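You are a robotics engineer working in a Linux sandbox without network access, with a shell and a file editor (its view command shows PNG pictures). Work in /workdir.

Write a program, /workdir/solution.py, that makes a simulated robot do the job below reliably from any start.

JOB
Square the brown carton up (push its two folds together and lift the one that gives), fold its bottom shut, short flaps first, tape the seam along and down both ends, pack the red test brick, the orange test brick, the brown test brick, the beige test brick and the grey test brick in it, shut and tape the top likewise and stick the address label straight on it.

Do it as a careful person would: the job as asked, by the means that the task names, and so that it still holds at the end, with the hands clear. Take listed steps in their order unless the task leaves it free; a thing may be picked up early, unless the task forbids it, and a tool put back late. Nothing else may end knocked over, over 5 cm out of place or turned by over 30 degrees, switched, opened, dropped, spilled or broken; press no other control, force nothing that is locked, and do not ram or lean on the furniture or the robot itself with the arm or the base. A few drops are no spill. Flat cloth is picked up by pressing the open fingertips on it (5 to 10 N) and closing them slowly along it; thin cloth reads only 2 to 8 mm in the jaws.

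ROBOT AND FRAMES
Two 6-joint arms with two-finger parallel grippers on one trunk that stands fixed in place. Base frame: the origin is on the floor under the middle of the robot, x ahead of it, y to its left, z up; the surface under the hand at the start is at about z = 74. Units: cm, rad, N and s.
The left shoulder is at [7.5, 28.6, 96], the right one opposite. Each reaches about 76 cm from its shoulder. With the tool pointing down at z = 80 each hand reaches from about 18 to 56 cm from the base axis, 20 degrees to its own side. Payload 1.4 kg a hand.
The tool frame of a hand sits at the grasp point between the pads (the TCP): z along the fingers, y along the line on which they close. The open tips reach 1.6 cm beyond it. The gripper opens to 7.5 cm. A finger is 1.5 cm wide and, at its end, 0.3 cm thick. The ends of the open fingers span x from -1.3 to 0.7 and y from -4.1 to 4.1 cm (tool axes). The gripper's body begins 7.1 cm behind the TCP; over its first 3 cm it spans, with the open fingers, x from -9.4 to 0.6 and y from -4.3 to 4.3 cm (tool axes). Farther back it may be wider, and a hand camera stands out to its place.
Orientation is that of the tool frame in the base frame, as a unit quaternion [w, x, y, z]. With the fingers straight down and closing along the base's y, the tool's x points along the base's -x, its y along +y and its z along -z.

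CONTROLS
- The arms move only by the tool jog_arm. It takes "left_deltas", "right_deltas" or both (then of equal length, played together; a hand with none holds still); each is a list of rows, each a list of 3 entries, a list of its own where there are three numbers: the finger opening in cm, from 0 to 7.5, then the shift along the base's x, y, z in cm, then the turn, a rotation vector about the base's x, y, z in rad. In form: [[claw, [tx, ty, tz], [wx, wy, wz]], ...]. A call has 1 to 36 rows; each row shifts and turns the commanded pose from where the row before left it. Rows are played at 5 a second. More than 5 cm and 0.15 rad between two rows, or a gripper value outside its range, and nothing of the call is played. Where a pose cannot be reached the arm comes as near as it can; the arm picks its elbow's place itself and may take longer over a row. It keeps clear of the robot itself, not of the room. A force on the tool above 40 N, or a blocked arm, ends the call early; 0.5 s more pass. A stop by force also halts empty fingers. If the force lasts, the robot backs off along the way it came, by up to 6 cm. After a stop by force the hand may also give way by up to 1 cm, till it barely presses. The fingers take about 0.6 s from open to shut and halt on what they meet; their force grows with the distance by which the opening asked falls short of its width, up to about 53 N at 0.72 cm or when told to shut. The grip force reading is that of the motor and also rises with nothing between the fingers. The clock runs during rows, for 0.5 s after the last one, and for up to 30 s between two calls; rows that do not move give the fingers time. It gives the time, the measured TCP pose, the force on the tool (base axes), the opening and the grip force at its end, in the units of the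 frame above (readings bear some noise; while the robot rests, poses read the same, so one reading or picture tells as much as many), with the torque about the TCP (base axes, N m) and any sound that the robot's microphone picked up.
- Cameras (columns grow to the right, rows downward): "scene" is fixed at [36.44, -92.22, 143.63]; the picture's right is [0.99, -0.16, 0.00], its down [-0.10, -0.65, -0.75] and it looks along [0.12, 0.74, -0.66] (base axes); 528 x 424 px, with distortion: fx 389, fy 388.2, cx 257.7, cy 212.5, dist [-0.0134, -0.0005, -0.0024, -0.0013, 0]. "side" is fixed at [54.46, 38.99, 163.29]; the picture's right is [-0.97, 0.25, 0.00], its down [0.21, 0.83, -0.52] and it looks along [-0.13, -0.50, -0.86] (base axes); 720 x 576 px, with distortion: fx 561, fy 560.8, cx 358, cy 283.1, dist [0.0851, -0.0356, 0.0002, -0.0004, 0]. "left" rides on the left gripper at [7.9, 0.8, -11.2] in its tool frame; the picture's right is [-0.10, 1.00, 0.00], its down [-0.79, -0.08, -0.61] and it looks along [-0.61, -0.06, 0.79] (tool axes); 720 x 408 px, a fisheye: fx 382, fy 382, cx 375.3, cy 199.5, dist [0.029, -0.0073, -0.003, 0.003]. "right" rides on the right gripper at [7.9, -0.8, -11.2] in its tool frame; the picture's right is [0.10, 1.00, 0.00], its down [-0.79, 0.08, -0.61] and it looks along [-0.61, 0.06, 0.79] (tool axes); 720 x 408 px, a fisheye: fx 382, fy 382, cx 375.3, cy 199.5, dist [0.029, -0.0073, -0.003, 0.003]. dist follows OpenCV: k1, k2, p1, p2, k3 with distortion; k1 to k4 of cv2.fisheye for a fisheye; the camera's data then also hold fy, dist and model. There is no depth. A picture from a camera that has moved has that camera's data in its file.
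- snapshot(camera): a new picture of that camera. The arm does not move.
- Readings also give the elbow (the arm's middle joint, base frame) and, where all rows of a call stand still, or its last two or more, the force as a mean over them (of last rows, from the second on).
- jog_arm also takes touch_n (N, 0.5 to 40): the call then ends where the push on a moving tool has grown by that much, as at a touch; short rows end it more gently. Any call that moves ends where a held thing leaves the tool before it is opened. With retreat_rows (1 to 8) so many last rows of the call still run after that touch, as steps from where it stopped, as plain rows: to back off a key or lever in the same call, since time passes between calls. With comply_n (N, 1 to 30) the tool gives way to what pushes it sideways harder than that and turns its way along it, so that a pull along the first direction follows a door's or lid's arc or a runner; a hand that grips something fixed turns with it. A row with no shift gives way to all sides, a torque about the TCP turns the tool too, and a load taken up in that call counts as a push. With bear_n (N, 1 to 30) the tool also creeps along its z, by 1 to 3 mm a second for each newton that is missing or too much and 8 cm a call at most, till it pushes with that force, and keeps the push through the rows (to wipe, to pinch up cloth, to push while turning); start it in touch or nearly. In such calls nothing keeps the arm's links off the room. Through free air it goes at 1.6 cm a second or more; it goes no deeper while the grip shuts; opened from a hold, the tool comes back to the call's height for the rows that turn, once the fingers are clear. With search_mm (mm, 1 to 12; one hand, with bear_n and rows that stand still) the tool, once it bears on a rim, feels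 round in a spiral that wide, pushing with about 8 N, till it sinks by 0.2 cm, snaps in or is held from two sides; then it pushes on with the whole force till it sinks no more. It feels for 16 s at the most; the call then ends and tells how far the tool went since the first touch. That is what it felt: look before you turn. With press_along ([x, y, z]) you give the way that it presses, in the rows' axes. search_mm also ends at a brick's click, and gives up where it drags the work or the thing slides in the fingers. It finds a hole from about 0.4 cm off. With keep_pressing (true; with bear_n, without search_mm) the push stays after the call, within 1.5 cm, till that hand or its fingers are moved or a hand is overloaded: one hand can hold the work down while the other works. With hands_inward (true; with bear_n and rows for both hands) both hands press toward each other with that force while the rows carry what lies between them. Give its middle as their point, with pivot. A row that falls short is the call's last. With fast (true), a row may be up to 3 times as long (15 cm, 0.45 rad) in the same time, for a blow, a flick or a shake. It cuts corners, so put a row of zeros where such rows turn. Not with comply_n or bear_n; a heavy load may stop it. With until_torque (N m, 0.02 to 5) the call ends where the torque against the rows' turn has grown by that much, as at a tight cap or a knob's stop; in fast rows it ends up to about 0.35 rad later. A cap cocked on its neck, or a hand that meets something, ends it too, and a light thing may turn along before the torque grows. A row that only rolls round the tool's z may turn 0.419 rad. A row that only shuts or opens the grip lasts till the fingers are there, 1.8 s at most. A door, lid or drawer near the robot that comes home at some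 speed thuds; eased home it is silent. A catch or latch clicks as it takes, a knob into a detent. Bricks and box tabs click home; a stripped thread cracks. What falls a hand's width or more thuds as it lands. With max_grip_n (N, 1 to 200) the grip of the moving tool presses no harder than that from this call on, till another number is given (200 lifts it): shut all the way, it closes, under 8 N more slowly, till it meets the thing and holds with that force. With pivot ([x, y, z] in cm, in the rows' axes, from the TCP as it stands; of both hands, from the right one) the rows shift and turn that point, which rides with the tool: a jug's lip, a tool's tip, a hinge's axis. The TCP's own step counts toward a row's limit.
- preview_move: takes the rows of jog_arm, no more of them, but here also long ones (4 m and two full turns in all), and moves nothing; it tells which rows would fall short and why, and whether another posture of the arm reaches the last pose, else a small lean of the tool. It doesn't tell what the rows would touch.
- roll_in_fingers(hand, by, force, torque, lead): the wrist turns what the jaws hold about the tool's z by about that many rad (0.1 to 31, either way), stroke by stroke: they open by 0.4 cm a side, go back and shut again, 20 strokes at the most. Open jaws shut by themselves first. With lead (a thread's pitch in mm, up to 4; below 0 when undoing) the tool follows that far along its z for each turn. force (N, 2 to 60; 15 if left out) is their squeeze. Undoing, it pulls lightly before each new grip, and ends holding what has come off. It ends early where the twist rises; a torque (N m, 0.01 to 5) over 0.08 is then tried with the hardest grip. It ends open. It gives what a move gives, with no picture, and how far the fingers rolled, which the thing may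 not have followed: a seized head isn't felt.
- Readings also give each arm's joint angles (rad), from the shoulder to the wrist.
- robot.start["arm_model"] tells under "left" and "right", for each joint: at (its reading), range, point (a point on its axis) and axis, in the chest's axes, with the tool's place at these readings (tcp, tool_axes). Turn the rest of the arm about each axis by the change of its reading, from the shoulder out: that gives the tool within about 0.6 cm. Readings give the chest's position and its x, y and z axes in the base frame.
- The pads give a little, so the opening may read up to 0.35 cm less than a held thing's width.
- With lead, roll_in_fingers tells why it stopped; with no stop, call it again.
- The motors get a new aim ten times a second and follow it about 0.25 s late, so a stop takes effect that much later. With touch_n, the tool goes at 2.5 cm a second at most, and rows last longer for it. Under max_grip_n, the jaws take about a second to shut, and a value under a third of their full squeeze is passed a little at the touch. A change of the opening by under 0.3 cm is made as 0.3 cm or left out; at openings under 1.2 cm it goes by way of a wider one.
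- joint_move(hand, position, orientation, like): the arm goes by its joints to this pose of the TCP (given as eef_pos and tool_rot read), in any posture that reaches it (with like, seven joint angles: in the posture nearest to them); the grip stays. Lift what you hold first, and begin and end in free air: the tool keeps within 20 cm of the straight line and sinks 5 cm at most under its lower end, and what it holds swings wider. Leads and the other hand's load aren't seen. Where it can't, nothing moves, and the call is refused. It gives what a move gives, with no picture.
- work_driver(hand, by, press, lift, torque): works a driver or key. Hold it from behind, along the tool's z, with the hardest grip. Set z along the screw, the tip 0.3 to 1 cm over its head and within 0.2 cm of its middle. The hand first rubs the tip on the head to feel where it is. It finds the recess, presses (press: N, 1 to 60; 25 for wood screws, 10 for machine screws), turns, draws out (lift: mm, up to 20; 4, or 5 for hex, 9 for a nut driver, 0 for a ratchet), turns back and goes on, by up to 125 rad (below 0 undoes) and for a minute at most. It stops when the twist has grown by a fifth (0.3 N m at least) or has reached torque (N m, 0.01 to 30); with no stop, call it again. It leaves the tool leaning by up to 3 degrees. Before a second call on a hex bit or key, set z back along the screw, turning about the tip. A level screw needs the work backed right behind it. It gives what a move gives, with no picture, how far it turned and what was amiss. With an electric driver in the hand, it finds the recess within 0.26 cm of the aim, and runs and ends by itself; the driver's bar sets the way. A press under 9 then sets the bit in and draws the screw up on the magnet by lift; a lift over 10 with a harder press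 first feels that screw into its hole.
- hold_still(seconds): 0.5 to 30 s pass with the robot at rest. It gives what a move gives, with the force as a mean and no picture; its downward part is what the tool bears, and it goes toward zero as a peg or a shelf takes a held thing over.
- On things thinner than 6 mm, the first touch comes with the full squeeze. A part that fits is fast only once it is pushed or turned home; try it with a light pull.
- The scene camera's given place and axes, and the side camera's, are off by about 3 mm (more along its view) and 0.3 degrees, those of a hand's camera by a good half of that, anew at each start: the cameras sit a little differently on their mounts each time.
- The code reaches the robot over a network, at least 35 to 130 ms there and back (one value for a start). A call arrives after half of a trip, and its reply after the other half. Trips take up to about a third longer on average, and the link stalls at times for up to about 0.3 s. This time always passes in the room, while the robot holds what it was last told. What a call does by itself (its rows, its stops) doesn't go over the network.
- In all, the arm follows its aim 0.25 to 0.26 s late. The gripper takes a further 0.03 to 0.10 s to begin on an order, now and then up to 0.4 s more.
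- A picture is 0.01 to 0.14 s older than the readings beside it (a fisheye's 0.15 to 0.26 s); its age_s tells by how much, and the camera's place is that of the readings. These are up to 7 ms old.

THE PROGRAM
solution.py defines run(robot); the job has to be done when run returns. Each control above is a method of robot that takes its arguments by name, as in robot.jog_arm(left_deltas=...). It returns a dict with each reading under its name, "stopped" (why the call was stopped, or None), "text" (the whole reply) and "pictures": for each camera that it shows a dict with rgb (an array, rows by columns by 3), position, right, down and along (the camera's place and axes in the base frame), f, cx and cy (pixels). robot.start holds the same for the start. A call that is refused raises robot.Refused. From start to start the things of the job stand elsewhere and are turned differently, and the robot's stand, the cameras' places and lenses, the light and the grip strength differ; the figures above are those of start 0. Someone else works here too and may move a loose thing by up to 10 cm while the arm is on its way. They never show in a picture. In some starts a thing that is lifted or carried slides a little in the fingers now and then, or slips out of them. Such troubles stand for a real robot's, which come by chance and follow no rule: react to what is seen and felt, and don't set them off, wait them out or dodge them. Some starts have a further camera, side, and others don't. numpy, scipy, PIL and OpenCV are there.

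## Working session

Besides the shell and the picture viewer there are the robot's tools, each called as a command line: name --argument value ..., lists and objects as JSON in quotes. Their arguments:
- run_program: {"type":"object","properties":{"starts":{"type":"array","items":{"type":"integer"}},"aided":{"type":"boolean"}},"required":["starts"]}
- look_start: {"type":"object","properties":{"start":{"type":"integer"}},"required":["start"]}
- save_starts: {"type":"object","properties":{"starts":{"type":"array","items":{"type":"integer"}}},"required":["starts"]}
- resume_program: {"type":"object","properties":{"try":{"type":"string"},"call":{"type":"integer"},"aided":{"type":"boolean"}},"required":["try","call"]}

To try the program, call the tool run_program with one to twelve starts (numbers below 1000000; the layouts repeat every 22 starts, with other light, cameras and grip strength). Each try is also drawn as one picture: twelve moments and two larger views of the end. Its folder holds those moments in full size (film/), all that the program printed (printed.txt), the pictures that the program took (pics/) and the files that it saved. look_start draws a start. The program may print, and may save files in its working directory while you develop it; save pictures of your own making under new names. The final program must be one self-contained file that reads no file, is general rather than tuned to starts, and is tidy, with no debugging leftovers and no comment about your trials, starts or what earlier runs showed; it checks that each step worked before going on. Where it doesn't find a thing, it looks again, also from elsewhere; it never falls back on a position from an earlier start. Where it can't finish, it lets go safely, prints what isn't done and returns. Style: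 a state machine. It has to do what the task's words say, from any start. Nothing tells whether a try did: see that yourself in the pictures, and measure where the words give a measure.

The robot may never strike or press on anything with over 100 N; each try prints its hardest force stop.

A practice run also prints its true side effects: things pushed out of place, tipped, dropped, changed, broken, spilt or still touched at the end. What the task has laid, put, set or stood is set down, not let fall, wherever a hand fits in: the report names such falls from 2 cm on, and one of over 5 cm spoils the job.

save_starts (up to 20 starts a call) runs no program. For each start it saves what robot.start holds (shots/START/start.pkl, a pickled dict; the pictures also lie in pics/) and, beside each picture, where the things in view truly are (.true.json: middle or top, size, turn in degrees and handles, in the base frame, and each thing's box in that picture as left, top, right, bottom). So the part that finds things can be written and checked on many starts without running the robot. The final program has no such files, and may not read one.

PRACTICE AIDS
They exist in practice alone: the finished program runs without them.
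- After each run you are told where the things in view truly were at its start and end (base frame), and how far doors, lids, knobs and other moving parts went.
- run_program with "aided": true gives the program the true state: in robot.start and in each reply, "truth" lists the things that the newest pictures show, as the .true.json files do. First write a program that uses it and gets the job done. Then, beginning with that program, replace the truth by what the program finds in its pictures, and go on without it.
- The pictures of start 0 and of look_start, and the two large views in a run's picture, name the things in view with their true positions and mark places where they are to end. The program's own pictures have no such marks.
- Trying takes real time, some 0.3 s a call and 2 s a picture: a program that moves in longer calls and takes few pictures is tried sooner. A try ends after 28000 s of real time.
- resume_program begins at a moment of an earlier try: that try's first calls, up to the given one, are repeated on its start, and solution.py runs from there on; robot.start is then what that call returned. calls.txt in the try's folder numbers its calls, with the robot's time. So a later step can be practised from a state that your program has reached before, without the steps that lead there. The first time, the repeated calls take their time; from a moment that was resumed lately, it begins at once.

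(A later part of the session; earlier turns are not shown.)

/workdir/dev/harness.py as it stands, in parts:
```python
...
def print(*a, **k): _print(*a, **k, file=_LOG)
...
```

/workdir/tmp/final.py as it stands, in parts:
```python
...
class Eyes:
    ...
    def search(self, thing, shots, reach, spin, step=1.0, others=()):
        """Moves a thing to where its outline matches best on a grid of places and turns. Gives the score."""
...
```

```bash
cd /workdir; for s in 181 189 197; do echo "#### $s"; dev/ol 072_start$s 190 "== crease" | grep -v "^#\|travel" | awk '/== tape/{c++} c<2' | head -60; done
```

```text
#### 181
== crease_flaps t266 from #125 real 334
   look [(129, 'scene'), (130, 'left'), (131, 'right')] (False,) True 423/448 [ 45.7 -30.3  24.3  81.7   1.2   2.1   0.2  -1.3] moved [ 0.   0.  -0.1]
   TRUE #133 pinched 0.26 carton [37.8, -33.3, 87.7] yaw -65.0 tilt 90
   TRUE #135 rolled kbf -3; rbf 46; carton [36.3, -36.9, 87.6] yaw -56.0 tilt 90
   TRUE #137 creased kbf -3; lbf 45; lw 85; rbf 47; carton [36.3, -37.1, 87.7] yaw -56.0 tilt 90
== short_flaps t298 from #140 real 377
   look [(143, 'scene'), (144, 'right'), (145, 'left')] (False,) True 274/328 [ 43.3 -32.6  33.1  84.9  -5.3  25.1  -1.   25.3] moved [-1.2 -0.6  5.1]
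   TRUE #146 both lbf 84; lw 88; rbf 84; carton [37.1, -39.0, 87.6] yaw -54.0 tilt 90
   TRUE #148 right over lbf 85; lw 88; rbf 142; carton [37.1, -39.0, 87.6] yaw -54.0 tilt 90
   TRUE #153 left over lbf 153; lw 88; carton [35.5, -37.7, 88.3] yaw -57.0 tilt 89
   look [(159, 'scene'), (160, 'left'), (161, 'right')] (False,) True 371/397 [ 42.9 -32.6  34.   88.1  -1.8  79.8  -1.6  76.5] moved [-0.4 -0.   0.9]
   TRUE #161 inspected lbf 93; lw 88; rbf 85; carton [36.2, -37.6, 87.6] yaw -55.0 tilt 90
== long_flaps t361 from #161 real 452
   look [(165, 'scene'), (166, 'right'), (167, 'left')] (False,) True 310/350 [ 42.8 -32.6  34.2  87.8  -2.   77.5  -1.5  77.9] moved [-0.1  0.   0.2]
   TRUE #169 pinched 0.26 lbf 93; lw 88; rbf 85; carton [36.3, -37.4, 87.8] yaw -55.0 tilt 90
   TRUE #172 follow [ 42.4 -32.8  33.8] tip [-1.7 -3.1  4.7] fbf 53; lbf 93; lw 88; rbf 86; carton [36.2, -37.6, 87.6] yaw -55.0 tilt 90
   TRUE #173 follow [ 42.8 -32.6  34.2] tip [-2.6 -3.3  0.2] lbf 93; lw 88; carton [36.0, -37.8, 87.6] yaw -55.0 tilt 90
   TRUE #174 far 72 kbf 78; lbf 93; lw 88; carton [35.9, -37.9, 87.6] yaw -55.0 tilt 90
   TRUE #176 opened kbf 51; lbf 93; lw 88; carton [35.8, -38.0, 87.6] yaw -55.0 tilt 90
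   TRUE #183 pressed lbf 93; lw 88; carton [35.8, -38.0, 87.6] yaw -55.0 tilt 90
   look [(186, 'scene'), (187, 'left'), (188, 'right')] (False,) True 272/326 [ 42.3 -33.1  34.   88.3  90.1  90.   90.3  82.7] moved [-0.5 -0.4 -0.3]
== tape t408 from #188 real 524
   look [(190, 'right')] gun_shape True 56/62 [ 43.  -60.4  30.2] moved [-0.   0.2  0.1]
   TRUE #200 gun fit [ 0.4  -0.56 -0.4   0.02 -1.08  0.7 ] 82/134 lbf 93; lw 88; carton [35.8, -38.0, 87.6] yaw -55.0 tilt 90; pe gun [56.9, -54.1, 107.8] yaw 87.0 tilt 93
   look [(198, 'scene'), (199, 'left'), (200, 'right')] (False,) True 183/201 [ 42.3 -32.9  33.9  88.7  90.2  88.4  91.9  82.7] moved [ 0.   0.2 -0.1]
   #201 roll [-15.6  -5.8 107. ] -> [ -0.  -15.7  -6.1] rips 0 true [  0.1 -15.9  -5.8] h 106 axis [0.03 0.  ] F [-1. -3. -2.] box [ 0.4 -0.4] 1 left [0.5 8.8 1.3]
   #202 roll [-13.6  -5.8 107. ] -> [ -0.4 -13.7  -6.1] rips 0 true [ -0.2 -14.3  -5.8] h 106 axis [0.02 0.01] F [-0.  0. -6.] box [ 0.5 -0.3] 1 left [0.4 7.3 1.4]
   #203 roll [-13.6  -5.8 107. ] -> [-0.4 -8.  -4.8] rips 1 true [ -0.7 -14.3  -4.5] h 116 axis [0.04 0.01] F [-1. -8. -3.] box [0.5 5.1] 3 left [0.3 1.8 1.2]
tape: the carton slid away under the roller
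== seek_carton t441 from #203 real 579
seek_carton: the right arm did not get through
== seek_carton t448 from #206 real 589
   look [(214, 'right')] gun_shape True 57/61 [ 42.8 -60.6  31.6] moved [-0.2 -0.2  1.4]
   look [(218, 'scene'), (219, 'left'), (220, 'right')] (False,) True 296/358 [ 37.6 -25.3  37.   88.4  53.1  90.2  65.1  86. ] moved [-1.7  3.   3.1]
== long_flaps t476 from #220 real 626
   look [(224, 'scene'), (225, 'right'), (226, 'left')] (False,) True 342/392 [ 37.5 -25.3  36.9  88.3  52.6  91.3  51.2  86.2] moved [-0.  -0.  -0.1]
   TRUE #228 pinched 0.00 kbf 53; fbf 52; lbf 92; lw 88; carton [33.4, -34.1, 87.6] yaw -53.0 tilt 90
long_flaps: the far flap is not in the fingers
== seek_carton t493 from #230 real 645
   look [(236, 'scene'), (237, 'left'), (238, 'right')] (False,) True 350/385 [ 40.  -28.8  36.   88.2  90.7  93.6  52.2  81.3] moved [ 2.4 -3.5 -0.9]
== long_flaps t502 from #238 real 658
   look [(241, 'scene'), (242, 'right'), (243, 'left')] (False,) True 327/366 [ 39.9 -28.8  36.   88.1  93.   97.9  51.3  86.2] moved [-0.1  0.1  0. ]
   TRUE #245 pinched 0.00 kbf 53; fbf 52; lbf 92; lw 88; carton [35.9, -37.5, 87.6] yaw -54.0 tilt 90
long_flaps: the far flap is not in the fingers
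== seek_carton t518 from #247 real 675
   look [(253, 'scene'), (254, 'left'), (255, 'right')] (False,) True 315/361 [ 42.6 -32.4  34.8  88.5  90.2  97.1  50.9  84.5] moved [ 2.6 -3.6 -1.2]
== long_flaps t527 from #255 real 689
   look [(260, 'scene'), (261, 'right'), (262, 'left')] (False,) True 332/381 [ 42.5 -32.3  35.5  88.2  89.2  97.1  52.   85.5] moved [-0.1  0.1  0.7]
   TRUE #264 pinched 0.00 kbf 53; fbf 52; lbf 92; lw 88; carton [38.2, -40.9, 87.6] yaw -55.0 tilt 90
long_flaps: the far flap is not in the fingers
== END seek_carton #266
Gave up at seek_carton. Not done: shutting and taping the bottom, packing the red brick, packing the orange brick, packing the brown brick, packing the beige brick, packing the grey brick, s
#### 189
== crease_flaps t195 from #88 real 253
   look [(92, 'scene'), (93, 'left'), (94, 'right')] (False,) True 267/306 [ 45.1 -25.5  28.   78.2   1.4  -3.5  -0.1  -1. ] moved [ 0.3 -0.5  1.9]
   TRUE #96 pinched 0.28 carton [35.8, -28.3, 87.6] yaw -62.0 tilt 90
   TRUE #98 rolled kbf -8; rbf 46; carton [34.0, -31.3, 87.7] yaw -53.0 tilt 90
   TRUE #100 creased kbf -8; fbf -5; lbf 36; lw 80; rbf 46; carton [33.9, -31.3, 87.7] yaw -53.0 tilt 90
== short_flaps t227 from #103 real 295
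   look [(107, 'scene'), (108, 'right'), (109, 'left')] (False,) True 275/332 [ 42.6 -27.4  35.6  82.9  -5.2  24.    0.5  25.6] moved [-1.9 -1.4  7.6]
   look [(113, 'scene'), (114, 'right'), (115, 'left')] (False,) True 277/334 [ 42.6 -27.5  35.7  82.7  -4.9  23.    0.2  25.5] moved [-0.  -0.1  0.1]
   TRUE #116 both lbf 84; lw 88; rbf 84; carton [35.0, -32.9, 87.6] yaw -55.0 tilt 90
   TRUE #118 right over lbf 85; lw 88; rbf 148; carton [35.1, -32.9, 87.6] yaw -55.0 tilt 90
   TRUE #123 left over lbf 152; ltf 4; lw 88; carton [33.6, -32.0, 87.3] yaw -55.0 tilt 87
   look [(129, 'scene'), (130, 'left'), (131, 'right')] (False,) True 302/336 [ 43.  -27.6  35.1  88.6  -4.5  62.   -0.3  60.3] moved [ 0.4 -0.1 -0.7]
   TRUE #131 inspected lbf 93; lw 88; carton [34.8, -32.1, 87.6] yaw -55.0 tilt 90
== long_flaps t295 from #131 real 379
   look [(134, 'scene'), (135, 'right'), (136, 'left')] (False,) True 237/311 [ 42.9 -27.6  35.3  88.3  -1.3  62.    0.2  59.2] moved [-0.1  0.1  0.3]
   TRUE #138 pinched 0.28 kbf -4; lbf 92; lw 88; carton [34.9, -32.3, 87.9] yaw -55.0 tilt 91
   TRUE #141 follow [ 43.1 -27.5  36.1] tip [-2.4 -3.2  4.2] fbf 55; lbf 92; lw 88; carton [35.8, -32.6, 87.6] yaw -52.0 tilt 90
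   TRUE #142 follow [ 43.2 -27.3  36.1] tip [-2.4 -3.3  0.3] ftf 4; lbf 92; lw 89; carton [35.1, -32.9, 87.6] yaw -55.0 tilt 90
   TRUE #143 far 72 kbf 77; lbf 92; lw 90; carton [35.0, -32.9, 87.6] yaw -55.0 tilt 90
   TRUE #145 opened kbf 47; ftf 6; lbf 92; lw 90; carton [34.9, -33.1, 87.6] yaw -54.0 tilt 90
   TRUE #152 pressed lbf 92; lw 92; carton [35.2, -33.0, 87.6] yaw -52.0 tilt 89
   look [(155, 'scene'), (156, 'left'), (157, 'right')] (False,) True 177/303 [ 42.1 -27.2  37.4  92.5  81.8  91.2  90.9  75.9] moved [-1.1  0.1  1.3]
long_flaps: the long flaps are not shut
== seek_carton t348 from #159 real 455
   look [(167, 'scene'), (168, 'left'), (169, 'right')] (False,) True 248/298 [ 42.1 -26.3  37.9  90.6  54.   91.2  53.8  74.8] moved [-0.   1.   0.6]
== long_flaps t362 from #169 real 477
   look [(174, 'scene'), (175, 'right'), (176, 'left')] (False,) True 313/377 [ 42.2 -26.3  38.1  90.   53.   91.2  53.3  79. ] moved [ 0.  -0.1  0.2]
   TRUE #178 pinched 0.00 kbf 53; fbf 53; lbf 92; lw 88; carton [36.5, -34.2, 87.6] yaw -53.0 tilt 90
long_flaps: the far flap is not in the fingers
== seek_carton t378 from #180 real 496
   look [(186, 'scene'), (187, 'left'), (188, 'right')] (False,) True 266/293 [ 44.4 -29.3  37.8  88.6  53.5  91.2  53.8  77.3] moved [ 2.3 -3.  -0.3]
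== long_flaps t387 from #188 real 509
   look [(191, 'scene'), (192, 'right'), (193, 'left')] (False,) True 313/369 [ 44.4 -29.3  37.6  88.6  53.6  91.2  52.8  76.2] moved [-0.  -0.  -0.2]
   TRUE #195 pinched 0.28 kbf 55; fbf 50; lw 88; carton [37.4, -35.6, 87.6] yaw -52.0 tilt 90
long_flaps: the carton had to be drawn back to the work place
== seek_carton t406 from #200 real 532
   look [(206, 'scene'), (207, 'left'), (208, 'right')] (False,) True 269/322 [ 44.5 -27.9  28.   88.5  53.3  45.7  50.7  69.4] moved [ 0.  -1.9 -0. ]
== long_flaps t415 from #208 real 545
   look [(212, 'scene'), (213, 'right'), (214, 'left')] (False,) True 267/310 [ 44.5 -28.   28.1  88.5  53.5  51.3  50.2  71.2] moved [-0.1 -0.1  0.1]
   TRUE #216 pinched 0.28 kbf 54; fbf 49; lw 88; carton [36.1, -32.9, 87.7] yaw -61.0 tilt 90
   TRUE #219 follow [ 44.5 -28.   28.1] tip [-4.3 -2.4  2. ] kbf 54; fbf 70; lw 88; carton [36.1, -32.9, 87.6] yaw -61.0 tilt 90
   TRUE #220 follow [ 44.7 -27.9  28.4] tip [-4.1 -2.4  0.2] kbf 54; lw 88; carton [36.3, -32.8, 87.6] yaw -61.0 tilt 90
   TRUE #221 far 72 kbf 77; lw 88; carton [36.6, -32.6, 87.6] yaw -61.0 tilt 90
   TRUE #223 opened kbf 57; ftf -3; lw 88; carton [36.6, -32.6, 87.6] yaw -61.0 tilt 90
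   TRUE #230 pressed lw 88; carton [36.7, -32.5, 87.6] yaw -61.0 tilt 90
   look [(233, 'scene'), (234, 'left'), (235, 'right')] (False,) True 259/306 [ 44.9 -28.7  30.1  89.   89.5  90.   90.   70.1] moved [ 0.2 -0.9  1.7]
== tape t459 from #235 real 600
   look [(239, 'right')] gun_shape True 58/64 [ 40.7 -66.3  20. ] moved [-0.2 -0.3  0. ]
   TRUE #249 gun fit [-0.07 -0.01  0.05 -0.1   0.89  0.18] 29/74 lw 88; carton [36.0, -32.1, 87.6] yaw -61.0 tilt 88; pe gun [56.1, -50.9, 107.2] yaw 121.0 tilt 90
   look [(247, 'scene'), (248, 'left'), (249, 'right')] (False,) True 157/192 [ 44.7 -28.2  28.7  86.8  88.9  90.   92.4  75.5] moved [-0.2  0.5 -1.4]
   #250 roll [-15.6  -5.8 107. ] -> [ -0.2 -16.2  -6.5] rips 0 true [ -0.7 -17.   -6.8] h 107 axis [0.01 0.  ] F [-0. -0. -1.] box [-0.8  0.8] 0 left [0.6 7.3 0.6]
   #251 roll [-13.6  -5.8 107. ] -> [ -0.2 -13.6  -6.7] rips 0 true [ -0.9 -14.6  -7.2] h 106 axis [-0.  0.] F [ 1. -5. -5.] box [-0.8  0.4] 0 left [0.5 7.  0.7]
   #252 roll [-13.6  -5.8 107. ] -> [ -0.5 -13.   -6.5] rips 0 true [ -1.2 -14.3  -7. ] h 107 axis [-0.01  0.01] F [-1. -1. -5.] box [-0.8  0.4] 0 left [0.5 7.  0.7]
   #253 roll [-13.6  -0.3 107. ] -> [ -0.7 -13.3  -1.5] rips 1 true [ -1.4 -14.2  -2. ] h 106 axis [-0.02  0.02] F [-1. -2. -8.] box [-0.9 -0. ] 0 left [0.5 7.  0.6]
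   #254 roll [-13.6  -0.3 105. ] -> [ -0.6 -14.   -1.3] rips 1 true [ -0.7 -14.6  -1.8] h 105 axis [-0.01  0.01] F [ 1. -7. -3.] box [-1.   0.3] -1 left [0.5 7.4 0.8]
   #255 roll [-11.2   2.2  88. ] -> [  0.2 -13.    1.8] rips 1 true [ -0.  -13.7   1.7] h 85 axis [ 0.01 -0.  ] F [ 3. -6. -0.] box [-1.   0.3] -1 left [0.5 7.4 0.8]
   #256 roll [-11.2   1.4  86. ] -> [ -2.3 -13.2  -3.3] rips 1 true [ -2.  -14.2  -3.4] h 85 axis [0.03 0.1 ] F [-0. -2. -2.] box [-1.2  0.4] -2 left [0.6 7.4 0.8]
tape: the roller missed the top
#### 197
== crease_flaps t202 from #86 real 252
   look [(91, 'scene'), (92, 'left'), (93, 'right')] (False,) True 300/327 [ 44.8 -25.2  27.3  80.8   3.   -0.3  -0.1  -1.8] moved [ 0.   0.  -0.1]
   TRUE #95 pinched 0.24 kbf 3; lw 80; carton [36.8, -28.5, 87.7] yaw -62.0 tilt 90
   TRUE #97 rolled carton [36.1, -27.7, 89.2] yaw -50.0 tilt 92
   TRUE #99 creased kbf -3; lbf 40; lw 84; rbf 46; carton [37.2, -30.1, 89.6] yaw -67.0 tilt 95
== short_flaps t236 from #102 real 292
   look [(107, 'scene'), (108, 'right'), (109, 'left')] (False,) True 198/258 [ 42.6 -28.8  26.6  86.3  -1.4  22.5  -1.5  22.4] moved [-1.9 -2.8 -1.4]
   look [(113, 'scene'), (114, 'right'), (115, 'left')] (False,) True 241/306 [ 42.6 -28.9  26.3  86.6  -1.6  22.7  -0.3  23.8] moved [-0.  -0.1 -0.3]
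   TRUE #116 both lbf 79; lw 88; rbf 80; carton [35.6, -32.4, 87.6] yaw -65.0 tilt 90
   TRUE #118 right over lbf 82; lw 88; rbf 149; carton [35.7, -32.4, 87.6] yaw -65.0 tilt 90
   TRUE #123 left over lbf 157; lw 88; carton [35.5, -32.3, 87.6] yaw -65.0 tilt 90
   look [(129, 'scene'), (130, 'left'), (131, 'right')] (False,) True 440/471 [ 43.2 -28.8  24.   88.4  -1.3  97.9  -1.4  89.8] moved [ 0.7  0.  -2.3]
   TRUE #131 inspected lbf 95; lw 88; carton [35.5, -32.4, 87.6] yaw -65.0 tilt 90
== long_flaps t307 from #131 real 378
   look [(135, 'scene'), (136, 'right'), (137, 'left')] (False,) True 350/378 [ 43.2 -28.8  24.1  88.3  -1.2  98.5  -1.4  90.1] moved [-0.  0.  0.]
   TRUE #139 pinched 0.24 lbf 95; lw 88; carton [35.7, -32.3, 87.9] yaw -65.0 tilt 91
   TRUE #142 follow [ 43.3 -28.9  24.5] tip [-2.5 -3.3  3.8] fbf 55; lbf 95; lw 88; carton [36.6, -32.7, 87.6] yaw -63.0 tilt 90
   TRUE #143 follow [ 43.5 -28.8  24.8] tip [-2.5 -3.4  0.3] lbf 95; lw 89; carton [36.1, -32.9, 87.6] yaw -65.0 tilt 90
   TRUE #144 far 72 kbf 77; lbf 95; lw 89; rbf 92; carton [36.0, -32.9, 87.6] yaw -64.0 tilt 90
   TRUE #146 opened kbf 48; lbf 95; lw 89; rbf 92; carton [36.0, -32.9, 87.6] yaw -64.0 tilt 90
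   TRUE #153 pressed lbf 95; lw 89; rbf 92; carton [36.0, -32.9, 87.6] yaw -64.0 tilt 90
   look [(156, 'scene'), (157, 'left'), (158, 'right')] (False,) True 302/322 [ 43.3 -29.   25.2  89.5  89.9  94.9  90.   90. ] moved [-0.2 -0.2  0.4]
== tape t355 from #158 real 447
   look [(161, 'right')] gun_shape True 56/61 [ 42.7 -60.2  31. ] moved [-0.   0.   0.3]
   TRUE #171 gun fit [ 0.26 -0.1  -0.37 -1.03 -0.42  0.73] 40/83 lbf 95; lw 89; rbf 92; carton [36.0, -32.9, 87.7] yaw -64.0 tilt 90; pe gun [54.0, -51.1, 107.9] yaw 108.0 tilt 91
   look [(169, 'scene'), (170, 'left'), (171, 'right')] (False,) True 168/172 [ 43.4 -29.   25.1  89.   90.   92.6  90.4  90. ] moved [ 0.1 -0.  -0.1]
   #172 roll [-15.6  -5.8 107. ] -> [ -0.1 -15.6  -6.2] rips 0 true [  0.1 -15.7  -6.5] h 107 axis [ 0.01 -0.02] F [-0.  1. -3.] box [ 0.4 -0.2] 1 left [0.  7.9 1. ]
   #173 roll [-13.6  -5.8 107. ] -> [ -0.2 -13.7  -6.3] rips 0 true [ -0.1 -14.1  -6.6] h 106 axis [-0.   -0.02] F [-1. -1. -6.] box [ 0.4 -0.2] 1 left [-0.3  7.7  1. ]
   #174 roll [-13.6  -5.8 107. ] -> [ -0.4 -13.1  -6.1] rips 0 true [ -0.7 -14.1  -6.7] h 106 axis [-0.01 -0.  ] F [-1. -4. -4.] box [ 0.4 -0.2] 1 left [-0.3  7.7  0.9]
   #175 roll [-13.6  -0.3 107. ] -> [ -0.5 -13.6  -0.9] rips 2 true [ -0.8 -14.2  -1.4] h 105 axis [-0.01 -0.  ] F [-1. -1. -9.] box [ 0.4 -0.7] 1 left [-0.3  7.7  0.9]
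   #176 roll [-13.6  -0.3 105. ] -> [ -0.4 -14.1  -0.8] rips 2 true [ -0.5 -14.2  -1.2] h 104 axis [ 0.01 -0.02] F [ 2. -9. -1.] box [ 0.3 -0.5] 1 left [0.1 7.9 1.1]
   #177 roll [-11.2   2.2  88. ] -> [  0.1 -11.3   2.2] rips 2 true [ -0.2 -11.4   1.9] h 88 axis [ 0.01 -0.02] F [ 3. -7.  0.] box [ 0.3 -0.5] 1 left [0.1 7.9 1. ]
   #178 roll [-11.2   1.4  86. ] -> [  0.2 -11.5   1.5] rips 3 true [  0.1 -11.6   1.5] h 85 axis [ 0.01 -0.03] F [-3.  1.  5.] box [ 0.4 -0.4] 1 left [0.1 7.8 1. ]
   #179 roll [-3.   1.4 80. ] -> [ 0.5 -3.8  1.6] rips 6 true [ 0.3 -3.9  1.6] h 79 axis [ 0.01 -0.03] F [ 2. -5.  7.] box [ 0.4 -0.4] 1 left [0.1 7.9 1. ]
   #184 roll [11.4  1.4 42. ] -> [-0.3 10.5  1.4] rips 13 true [-0.4 10.   1.6] h 40 axis [ 0.03 -0.01] F [-2. -4.  3.] box [ 0.4 -0.4] 1 left [5.4 9.4 0.8]
   #185 roll [14.2 -0.8 40. ] -> [-0.1 14.7 -1.6] rips 13 true [-0.  14.3 -1.5] h 40 axis [ 0.01 -0.02] F [-1. -0. -1.] box [ 0.4 -0.4] 1 left [5.4 9.4 0.8]
   #186 roll [13.6 -0.8 40. ] -> [-0.6 13.4 -1.4] rips 13 true [-0.6 13.3 -1.5] h 40 axis [ 0.03 -0.02] F [ 2.  5. -4.] box [ 0.4 -0.4] 1 left [5.3 9.5 0.9]
   #187 roll [13.6 -5.8 40. ] -> [-0.7 13.  -6.4] rips 15 true [-0.3 13.3 -6.7] h 41 axis [ 0.05 -0.02] F [-0.  6. -1.] box [ 0.4 -0.4] 1 left [5.4 9.6 0.9]
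   #188 roll [13.6 -5.8 50. ] -> [ 0.4 13.9 -5.5] rips 15 true [ 0.7 13.3 -5.7] h 51 axis [ 0.03 -0.06] F [ 1.  5. -6.] box [0.4 0.1] 1 left [5.4 9.6 0.9]
   TRUE #188 cut? Counter({'rip': 15, 'snap': 1}) lbf 95; lw 89; carton [35.9, -32.7, 87.6] yaw -64.0 tilt 90; pe gun [35.7, -12.5, 100.9] yaw -62.0 tilt 93
   #189 roll [14.  -5.8 45. ] -> [-0.1 14.7 -6.8] rips 15 true [-0.2 13.8 -7. ] h 46 axis [ 0.03 -0.01] F [-3. -4. -4.] box [0.4 0.2] 1 left [5.3 9.5 0.9]
   #192 roll [19.5 -4.8 70. ] -> [ 0.2 20.2 -5.1] rips 15 true [-3.1 20.5 -5.4] h 72 axis [-0.07 -0.03] F [ 2. -0. -7.] box [ 1.9 -1.2] -4 left [17.2 47.3  6.7]
   #193 roll [19.5  9.  65. ] -> [ 0.1 20.2  8.2] rips 15 true [-3.5 20.5  7.9] h 67 axis [-0.07 -0.02] F [ -2.  -3. -10.] box [ 1.9 -1.2] -4 left [17.2 47.3  6.7]
   TRUE #193 rips Counter({'rip': 15, 'snap': 1}) lbf 95; lw 89; rbf 92; carton [37.5, -32.5, 87.6] yaw -69.0 tilt 90; pe gun [34.3, -10.7, 115.4] yaw -62.0 tilt 91
tape: the tape has not taken everywhere
```

```bash
cd /workdir; ls runs/072_start197/pics | tail -12; ls runs/071_start154/pics | tail -30 | tr '\n' ' '; ls runs/072_start197 runs/072_start197/film
```

```text
185_right.json
185_right.png
188_right.json
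188_right.png
197_scene.json
197_scene.png
198_left.json
198_left.png
199_right.json
199_right.png
225_left.json
225_left.png
654_right.json 654_right.png 656_scene.json 656_scene.png 657_left.json 657_left.png 661_scene.json 661_scene.png 663_scene.json 663_scene.png 677_scene.json 677_scene.png 678_left.json 678_left.png 679_right.json 679_right.png 680_scene.json 680_scene.png 681_left.json 681_left.png 682_right.json 682_right.png 684_right.json 684_right.png 693_right.json 693_right.png 697_right.json 697_right.png 707_right.json 707_right.png runs/072_start197:
calls.txt
ckpt.pkl
film
film.png
log.txt
pics
printed.txt
solution.py

runs/072_start197/film:
00_0s.png
01_15s.png
02_30s.png
03_90s.png
04_119s.png
05_155s.png
06_182s.png
07_226s.png
08_268s.png
09_353s.png
10_406s.png
11_485s.png
```

```bash
cd /workdir; python3 - <<'EOF'
import cv2,numpy as np
a=cv2.imread('runs/072_start197/pics/225_left.png'); b=cv2.imread('runs/071_start154/pics/609_left.png'); c=cv2.imread('runs/071_start154/pics/679_right.png'); d=cv2.imread('runs/072_start197/pics/199_right.png')
cv2.imwrite('tmp/s.png',np.vstack([np.hstack([a,b]),np.hstack([c,d])]))
EOF
```

```text
(no output)
```

View /workdir/tmp/s.png

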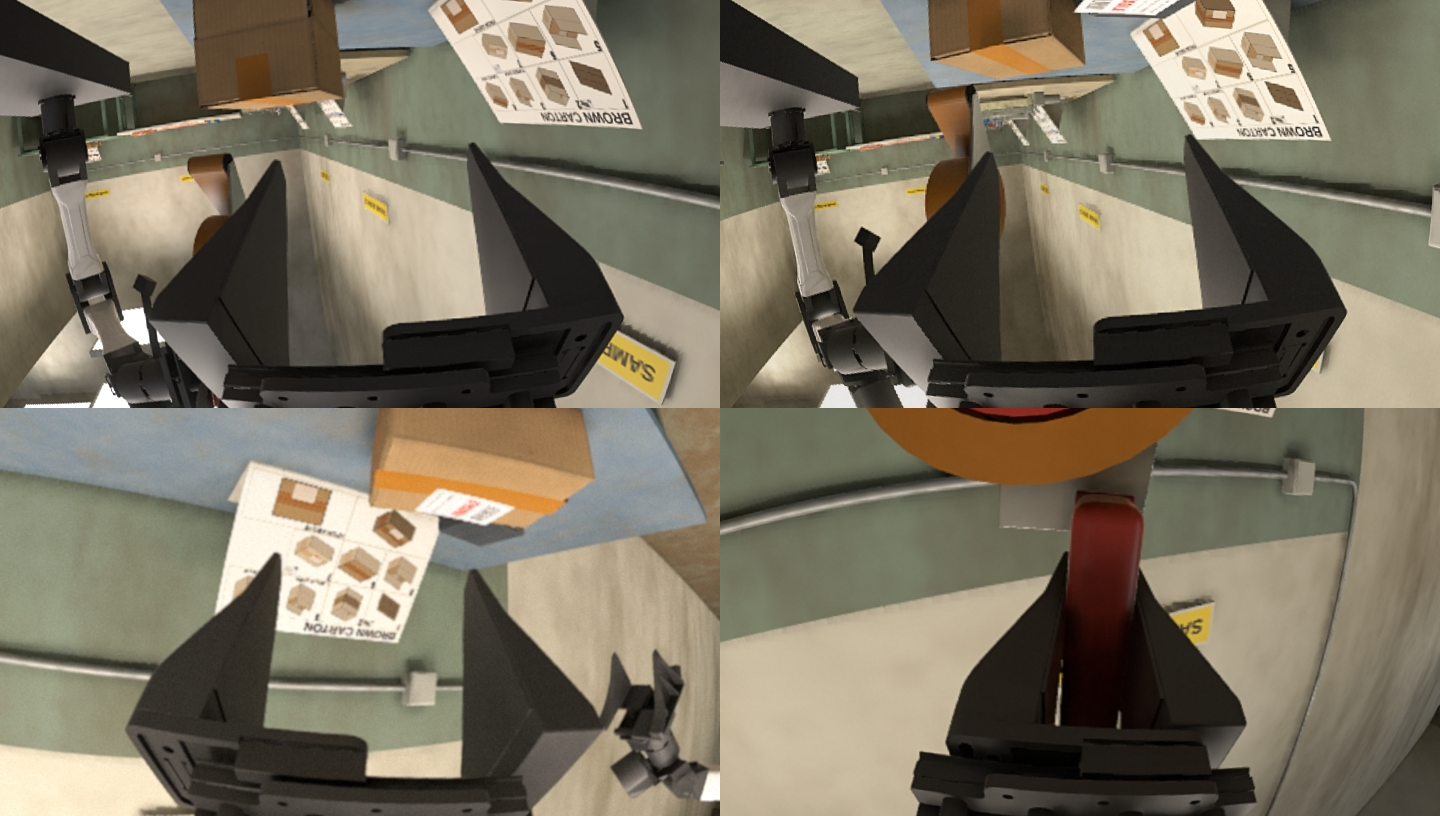

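```bash
cd /workdir; for d in runs/0[5-7][0-9]_*; do grep -h "look" $d/log.txt 2>/dev/null | python3 -c "
import sys,re
for l in sys.stdin:
    m=re.search(r'moved \[(.*)\]',l)
    if not m: continue
    v=[float(x) for x in m[1].split()]
    if (v[0]**2+v[1]**2)**.5>4: print('$d',l.strip()[:170])
"; done; grep -il "someone\|moved" runs/07*/printed.txt; cat runs/072_start181/printed.txt | head -20
```

```text
runs/053_start68 look [(72, 'left'), (73, 'scene')] tube_shape True 255/261 [ 45.  -18.5  -3.2   2.4] moved [ 1.1  5.4 -7.1]
runs/053_start71 look [(73, 'left'), (74, 'scene')] tube_shape True 285/298 [ 47.2 -26.2  -4.2   2.2] moved [ 2.4  8.3 -5.7]
runs/053_start71 look [(98, 'left'), (99, 'scene')] tube_shape True 238/258 [ 45.8 -16.  -14.7   2. ] moved [ -1.8  10.2 -10.6]
runs/053_start73 look [(69, 'left'), (70, 'scene')] tube_shape True 212/220 [ 47.4 -15.5  -5.5   2.5] moved [ 2.5  8.1 -5.1]
runs/058_start104 look [(91, 'left'), (92, 'right')] tube_shape True 167/173 [ 45.9 -27.5   4.2   2.8] moved [  3.    3.3 -13. ]
runs/058_start105 look [(105, 'scene'), (106, 'left'), (107, 'right')] (False,) True 414/466 [ 56.8 -16.6  63.5  62.4   0.5   0.6   0.   -0.2] moved [10.  10.4 25.9]
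runs/058_start105 look [(171, 'scene'), (172, 'right'), (173, 'left')] (False,) True 190/248 [ 55.4 -15.4  69.3  85.    4.1  73.9 -11.8  53.2] moved [ 0.7  4.2 11.7]
runs/059_start107 look [(128, 'scene'), (129, 'left'), (130, 'right')] (False,) True 411/424 [ 57.4 -16.3  58.   60.    3.4  -0.4   1.6  -1.4] moved [11.7  9.8 29.5]
runs/059_start107 look [(151, 'scene'), (152, 'left'), (153, 'right')] (False,) True 290/415 [ 62.3 -19.9  62.   81.6  -1.6  69.3  -8.6  86. ] moved [ 3.8 -5.1  0.4]
runs/059_start90 look [(87, 'scene'), (88, 'left'), (89, 'right')] (False,) True 464/525 [ 53.7 -17.8  43.6  74.2  -1.1  -0.5   2.2  -0.4] moved [ 9.2  8.2 15.6]
runs/063_start126 look [(124, 'scene'), (125, 'right')] (False,) True 114/165 [ 44.9 -17.5  31.7  90.2  11.1  82.    4.   82. ] moved [-0.8  9.4  4. ]
runs/063_start126 look [(143, 'scene'), (144, 'left'), (145, 'right')] (False,) True 105/179 [45.  -6.7 55.7 92.4 90.  17.   5.9 89.9] moved [-3.6  9.1 16. ]
runs/063_start126 look [(153, 'scene'), (154, 'left'), (155, 'right')] (False,) True 288/321 [ 46.8 -10.9  47.1  73.    0.   -1.1   0.2  -2.9] moved [ 1.8 -4.2 -8.6]
runs/063_start126 look [(153, 'scene'), (154, 'left'), (155, 'right')] (False,) True 282/332 [ 46.7 -10.9  46.7  73.6  -0.4  -1.1   0.4  99.4] moved [ 1.7 -4.2 -8.9]
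runs/063_start129 look [(137, 'scene'), (138, 'left'), (139, 'right')] (False,) True 345/395 [ 44.5 -19.   35.6  72.2  -0.8   3.    0.3 108.1] moved [ -1.5   3.9 -60.8]
runs/063_start129 look [(165, 'scene'), (166, 'right')] (False,) True 176/294 [ 54.7 -19.8  70.8  96.2   6.2  14.1   0.2  83.4] moved [ 9.3  2.1 34.4]
runs/063_start132 look [(130, 'scene'), (131, 'right')] (False,) True 118/193 [ 43.5 -16.7  31.5  92.7  11.5  82.    2.   82. ] moved [-1.9  9.8  2.2]
runs/064_start111 look [(85, 'left'), (86, 'scene')] tube_shape True 240/252 [ 49.3 -11.6   0.1  81.1] moved [0.9 4.  1.3]
runs/064_start113 look [(70, 'left'), (71, 'scene')] tube_shape True 244/262 [ 52.  -20.9   4.8  81.5] moved [0.8 4.2 0.4]
runs/064_start148 look [(91, 'left'), (92, 'scene')] tube_shape True 322/346 [ 43.3 -30.1  16.7  85.2] moved [ 0.1  4.7 -3.3]
runs/070_start154 look [(217, 'scene'), (218, 'left'), (219, 'right')] (False,) True 274/345 [ 42.9 -21.4  33.2  88.   53.1  36.5  53.9  85.8] moved [-1.   4.3  5. ]
runs/072_start181 look [(96, 'left'), (97, 'scene')] tube_shape True 257/275 [ 41.  -33.   -2.6  80.5] moved [ 2.4  3.8 -0.7]
runs/072_start181 look [(236, 'scene'), (237, 'left'), (238, 'right')] (False,) True 350/385 [ 40.  -28.8  36.   88.2  90.7  93.6  52.2  81.3] moved [ 2.4 -3.5 -0.9]
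runs/072_start181 look [(253, 'scene'), (254, 'left'), (255, 'right')] (False,) True 315/361 [ 42.6 -32.4  34.8  88.5  90.2  97.1  50.9  84.5] moved [ 2.6 -3.6 -1.2]
runs/072_start189 look [(291, 'scene'), (292, 'left'), (293, 'right')] (False,) True 292/353 [ 59.5 -31.4  89.5  87.9  74.8  90.   93.   83. ] moved [13.9 -0.3 62.5]
runs/072_start190 look [(72, 'left'), (73, 'scene')] tube_shape True 233/249 [ 48.9 -14.6  13.1  81.4] moved [ 0.5  4.1 -1.1]
runs/072_start190 look [(181, 'scene'), (182, 'left'), (183, 'right')] (False,) True 212/269 [ 56.4 -20.4  19.5  90.1  90.9  94.8  89.3  90. ] moved [12.9  6.1 -6.3]
```

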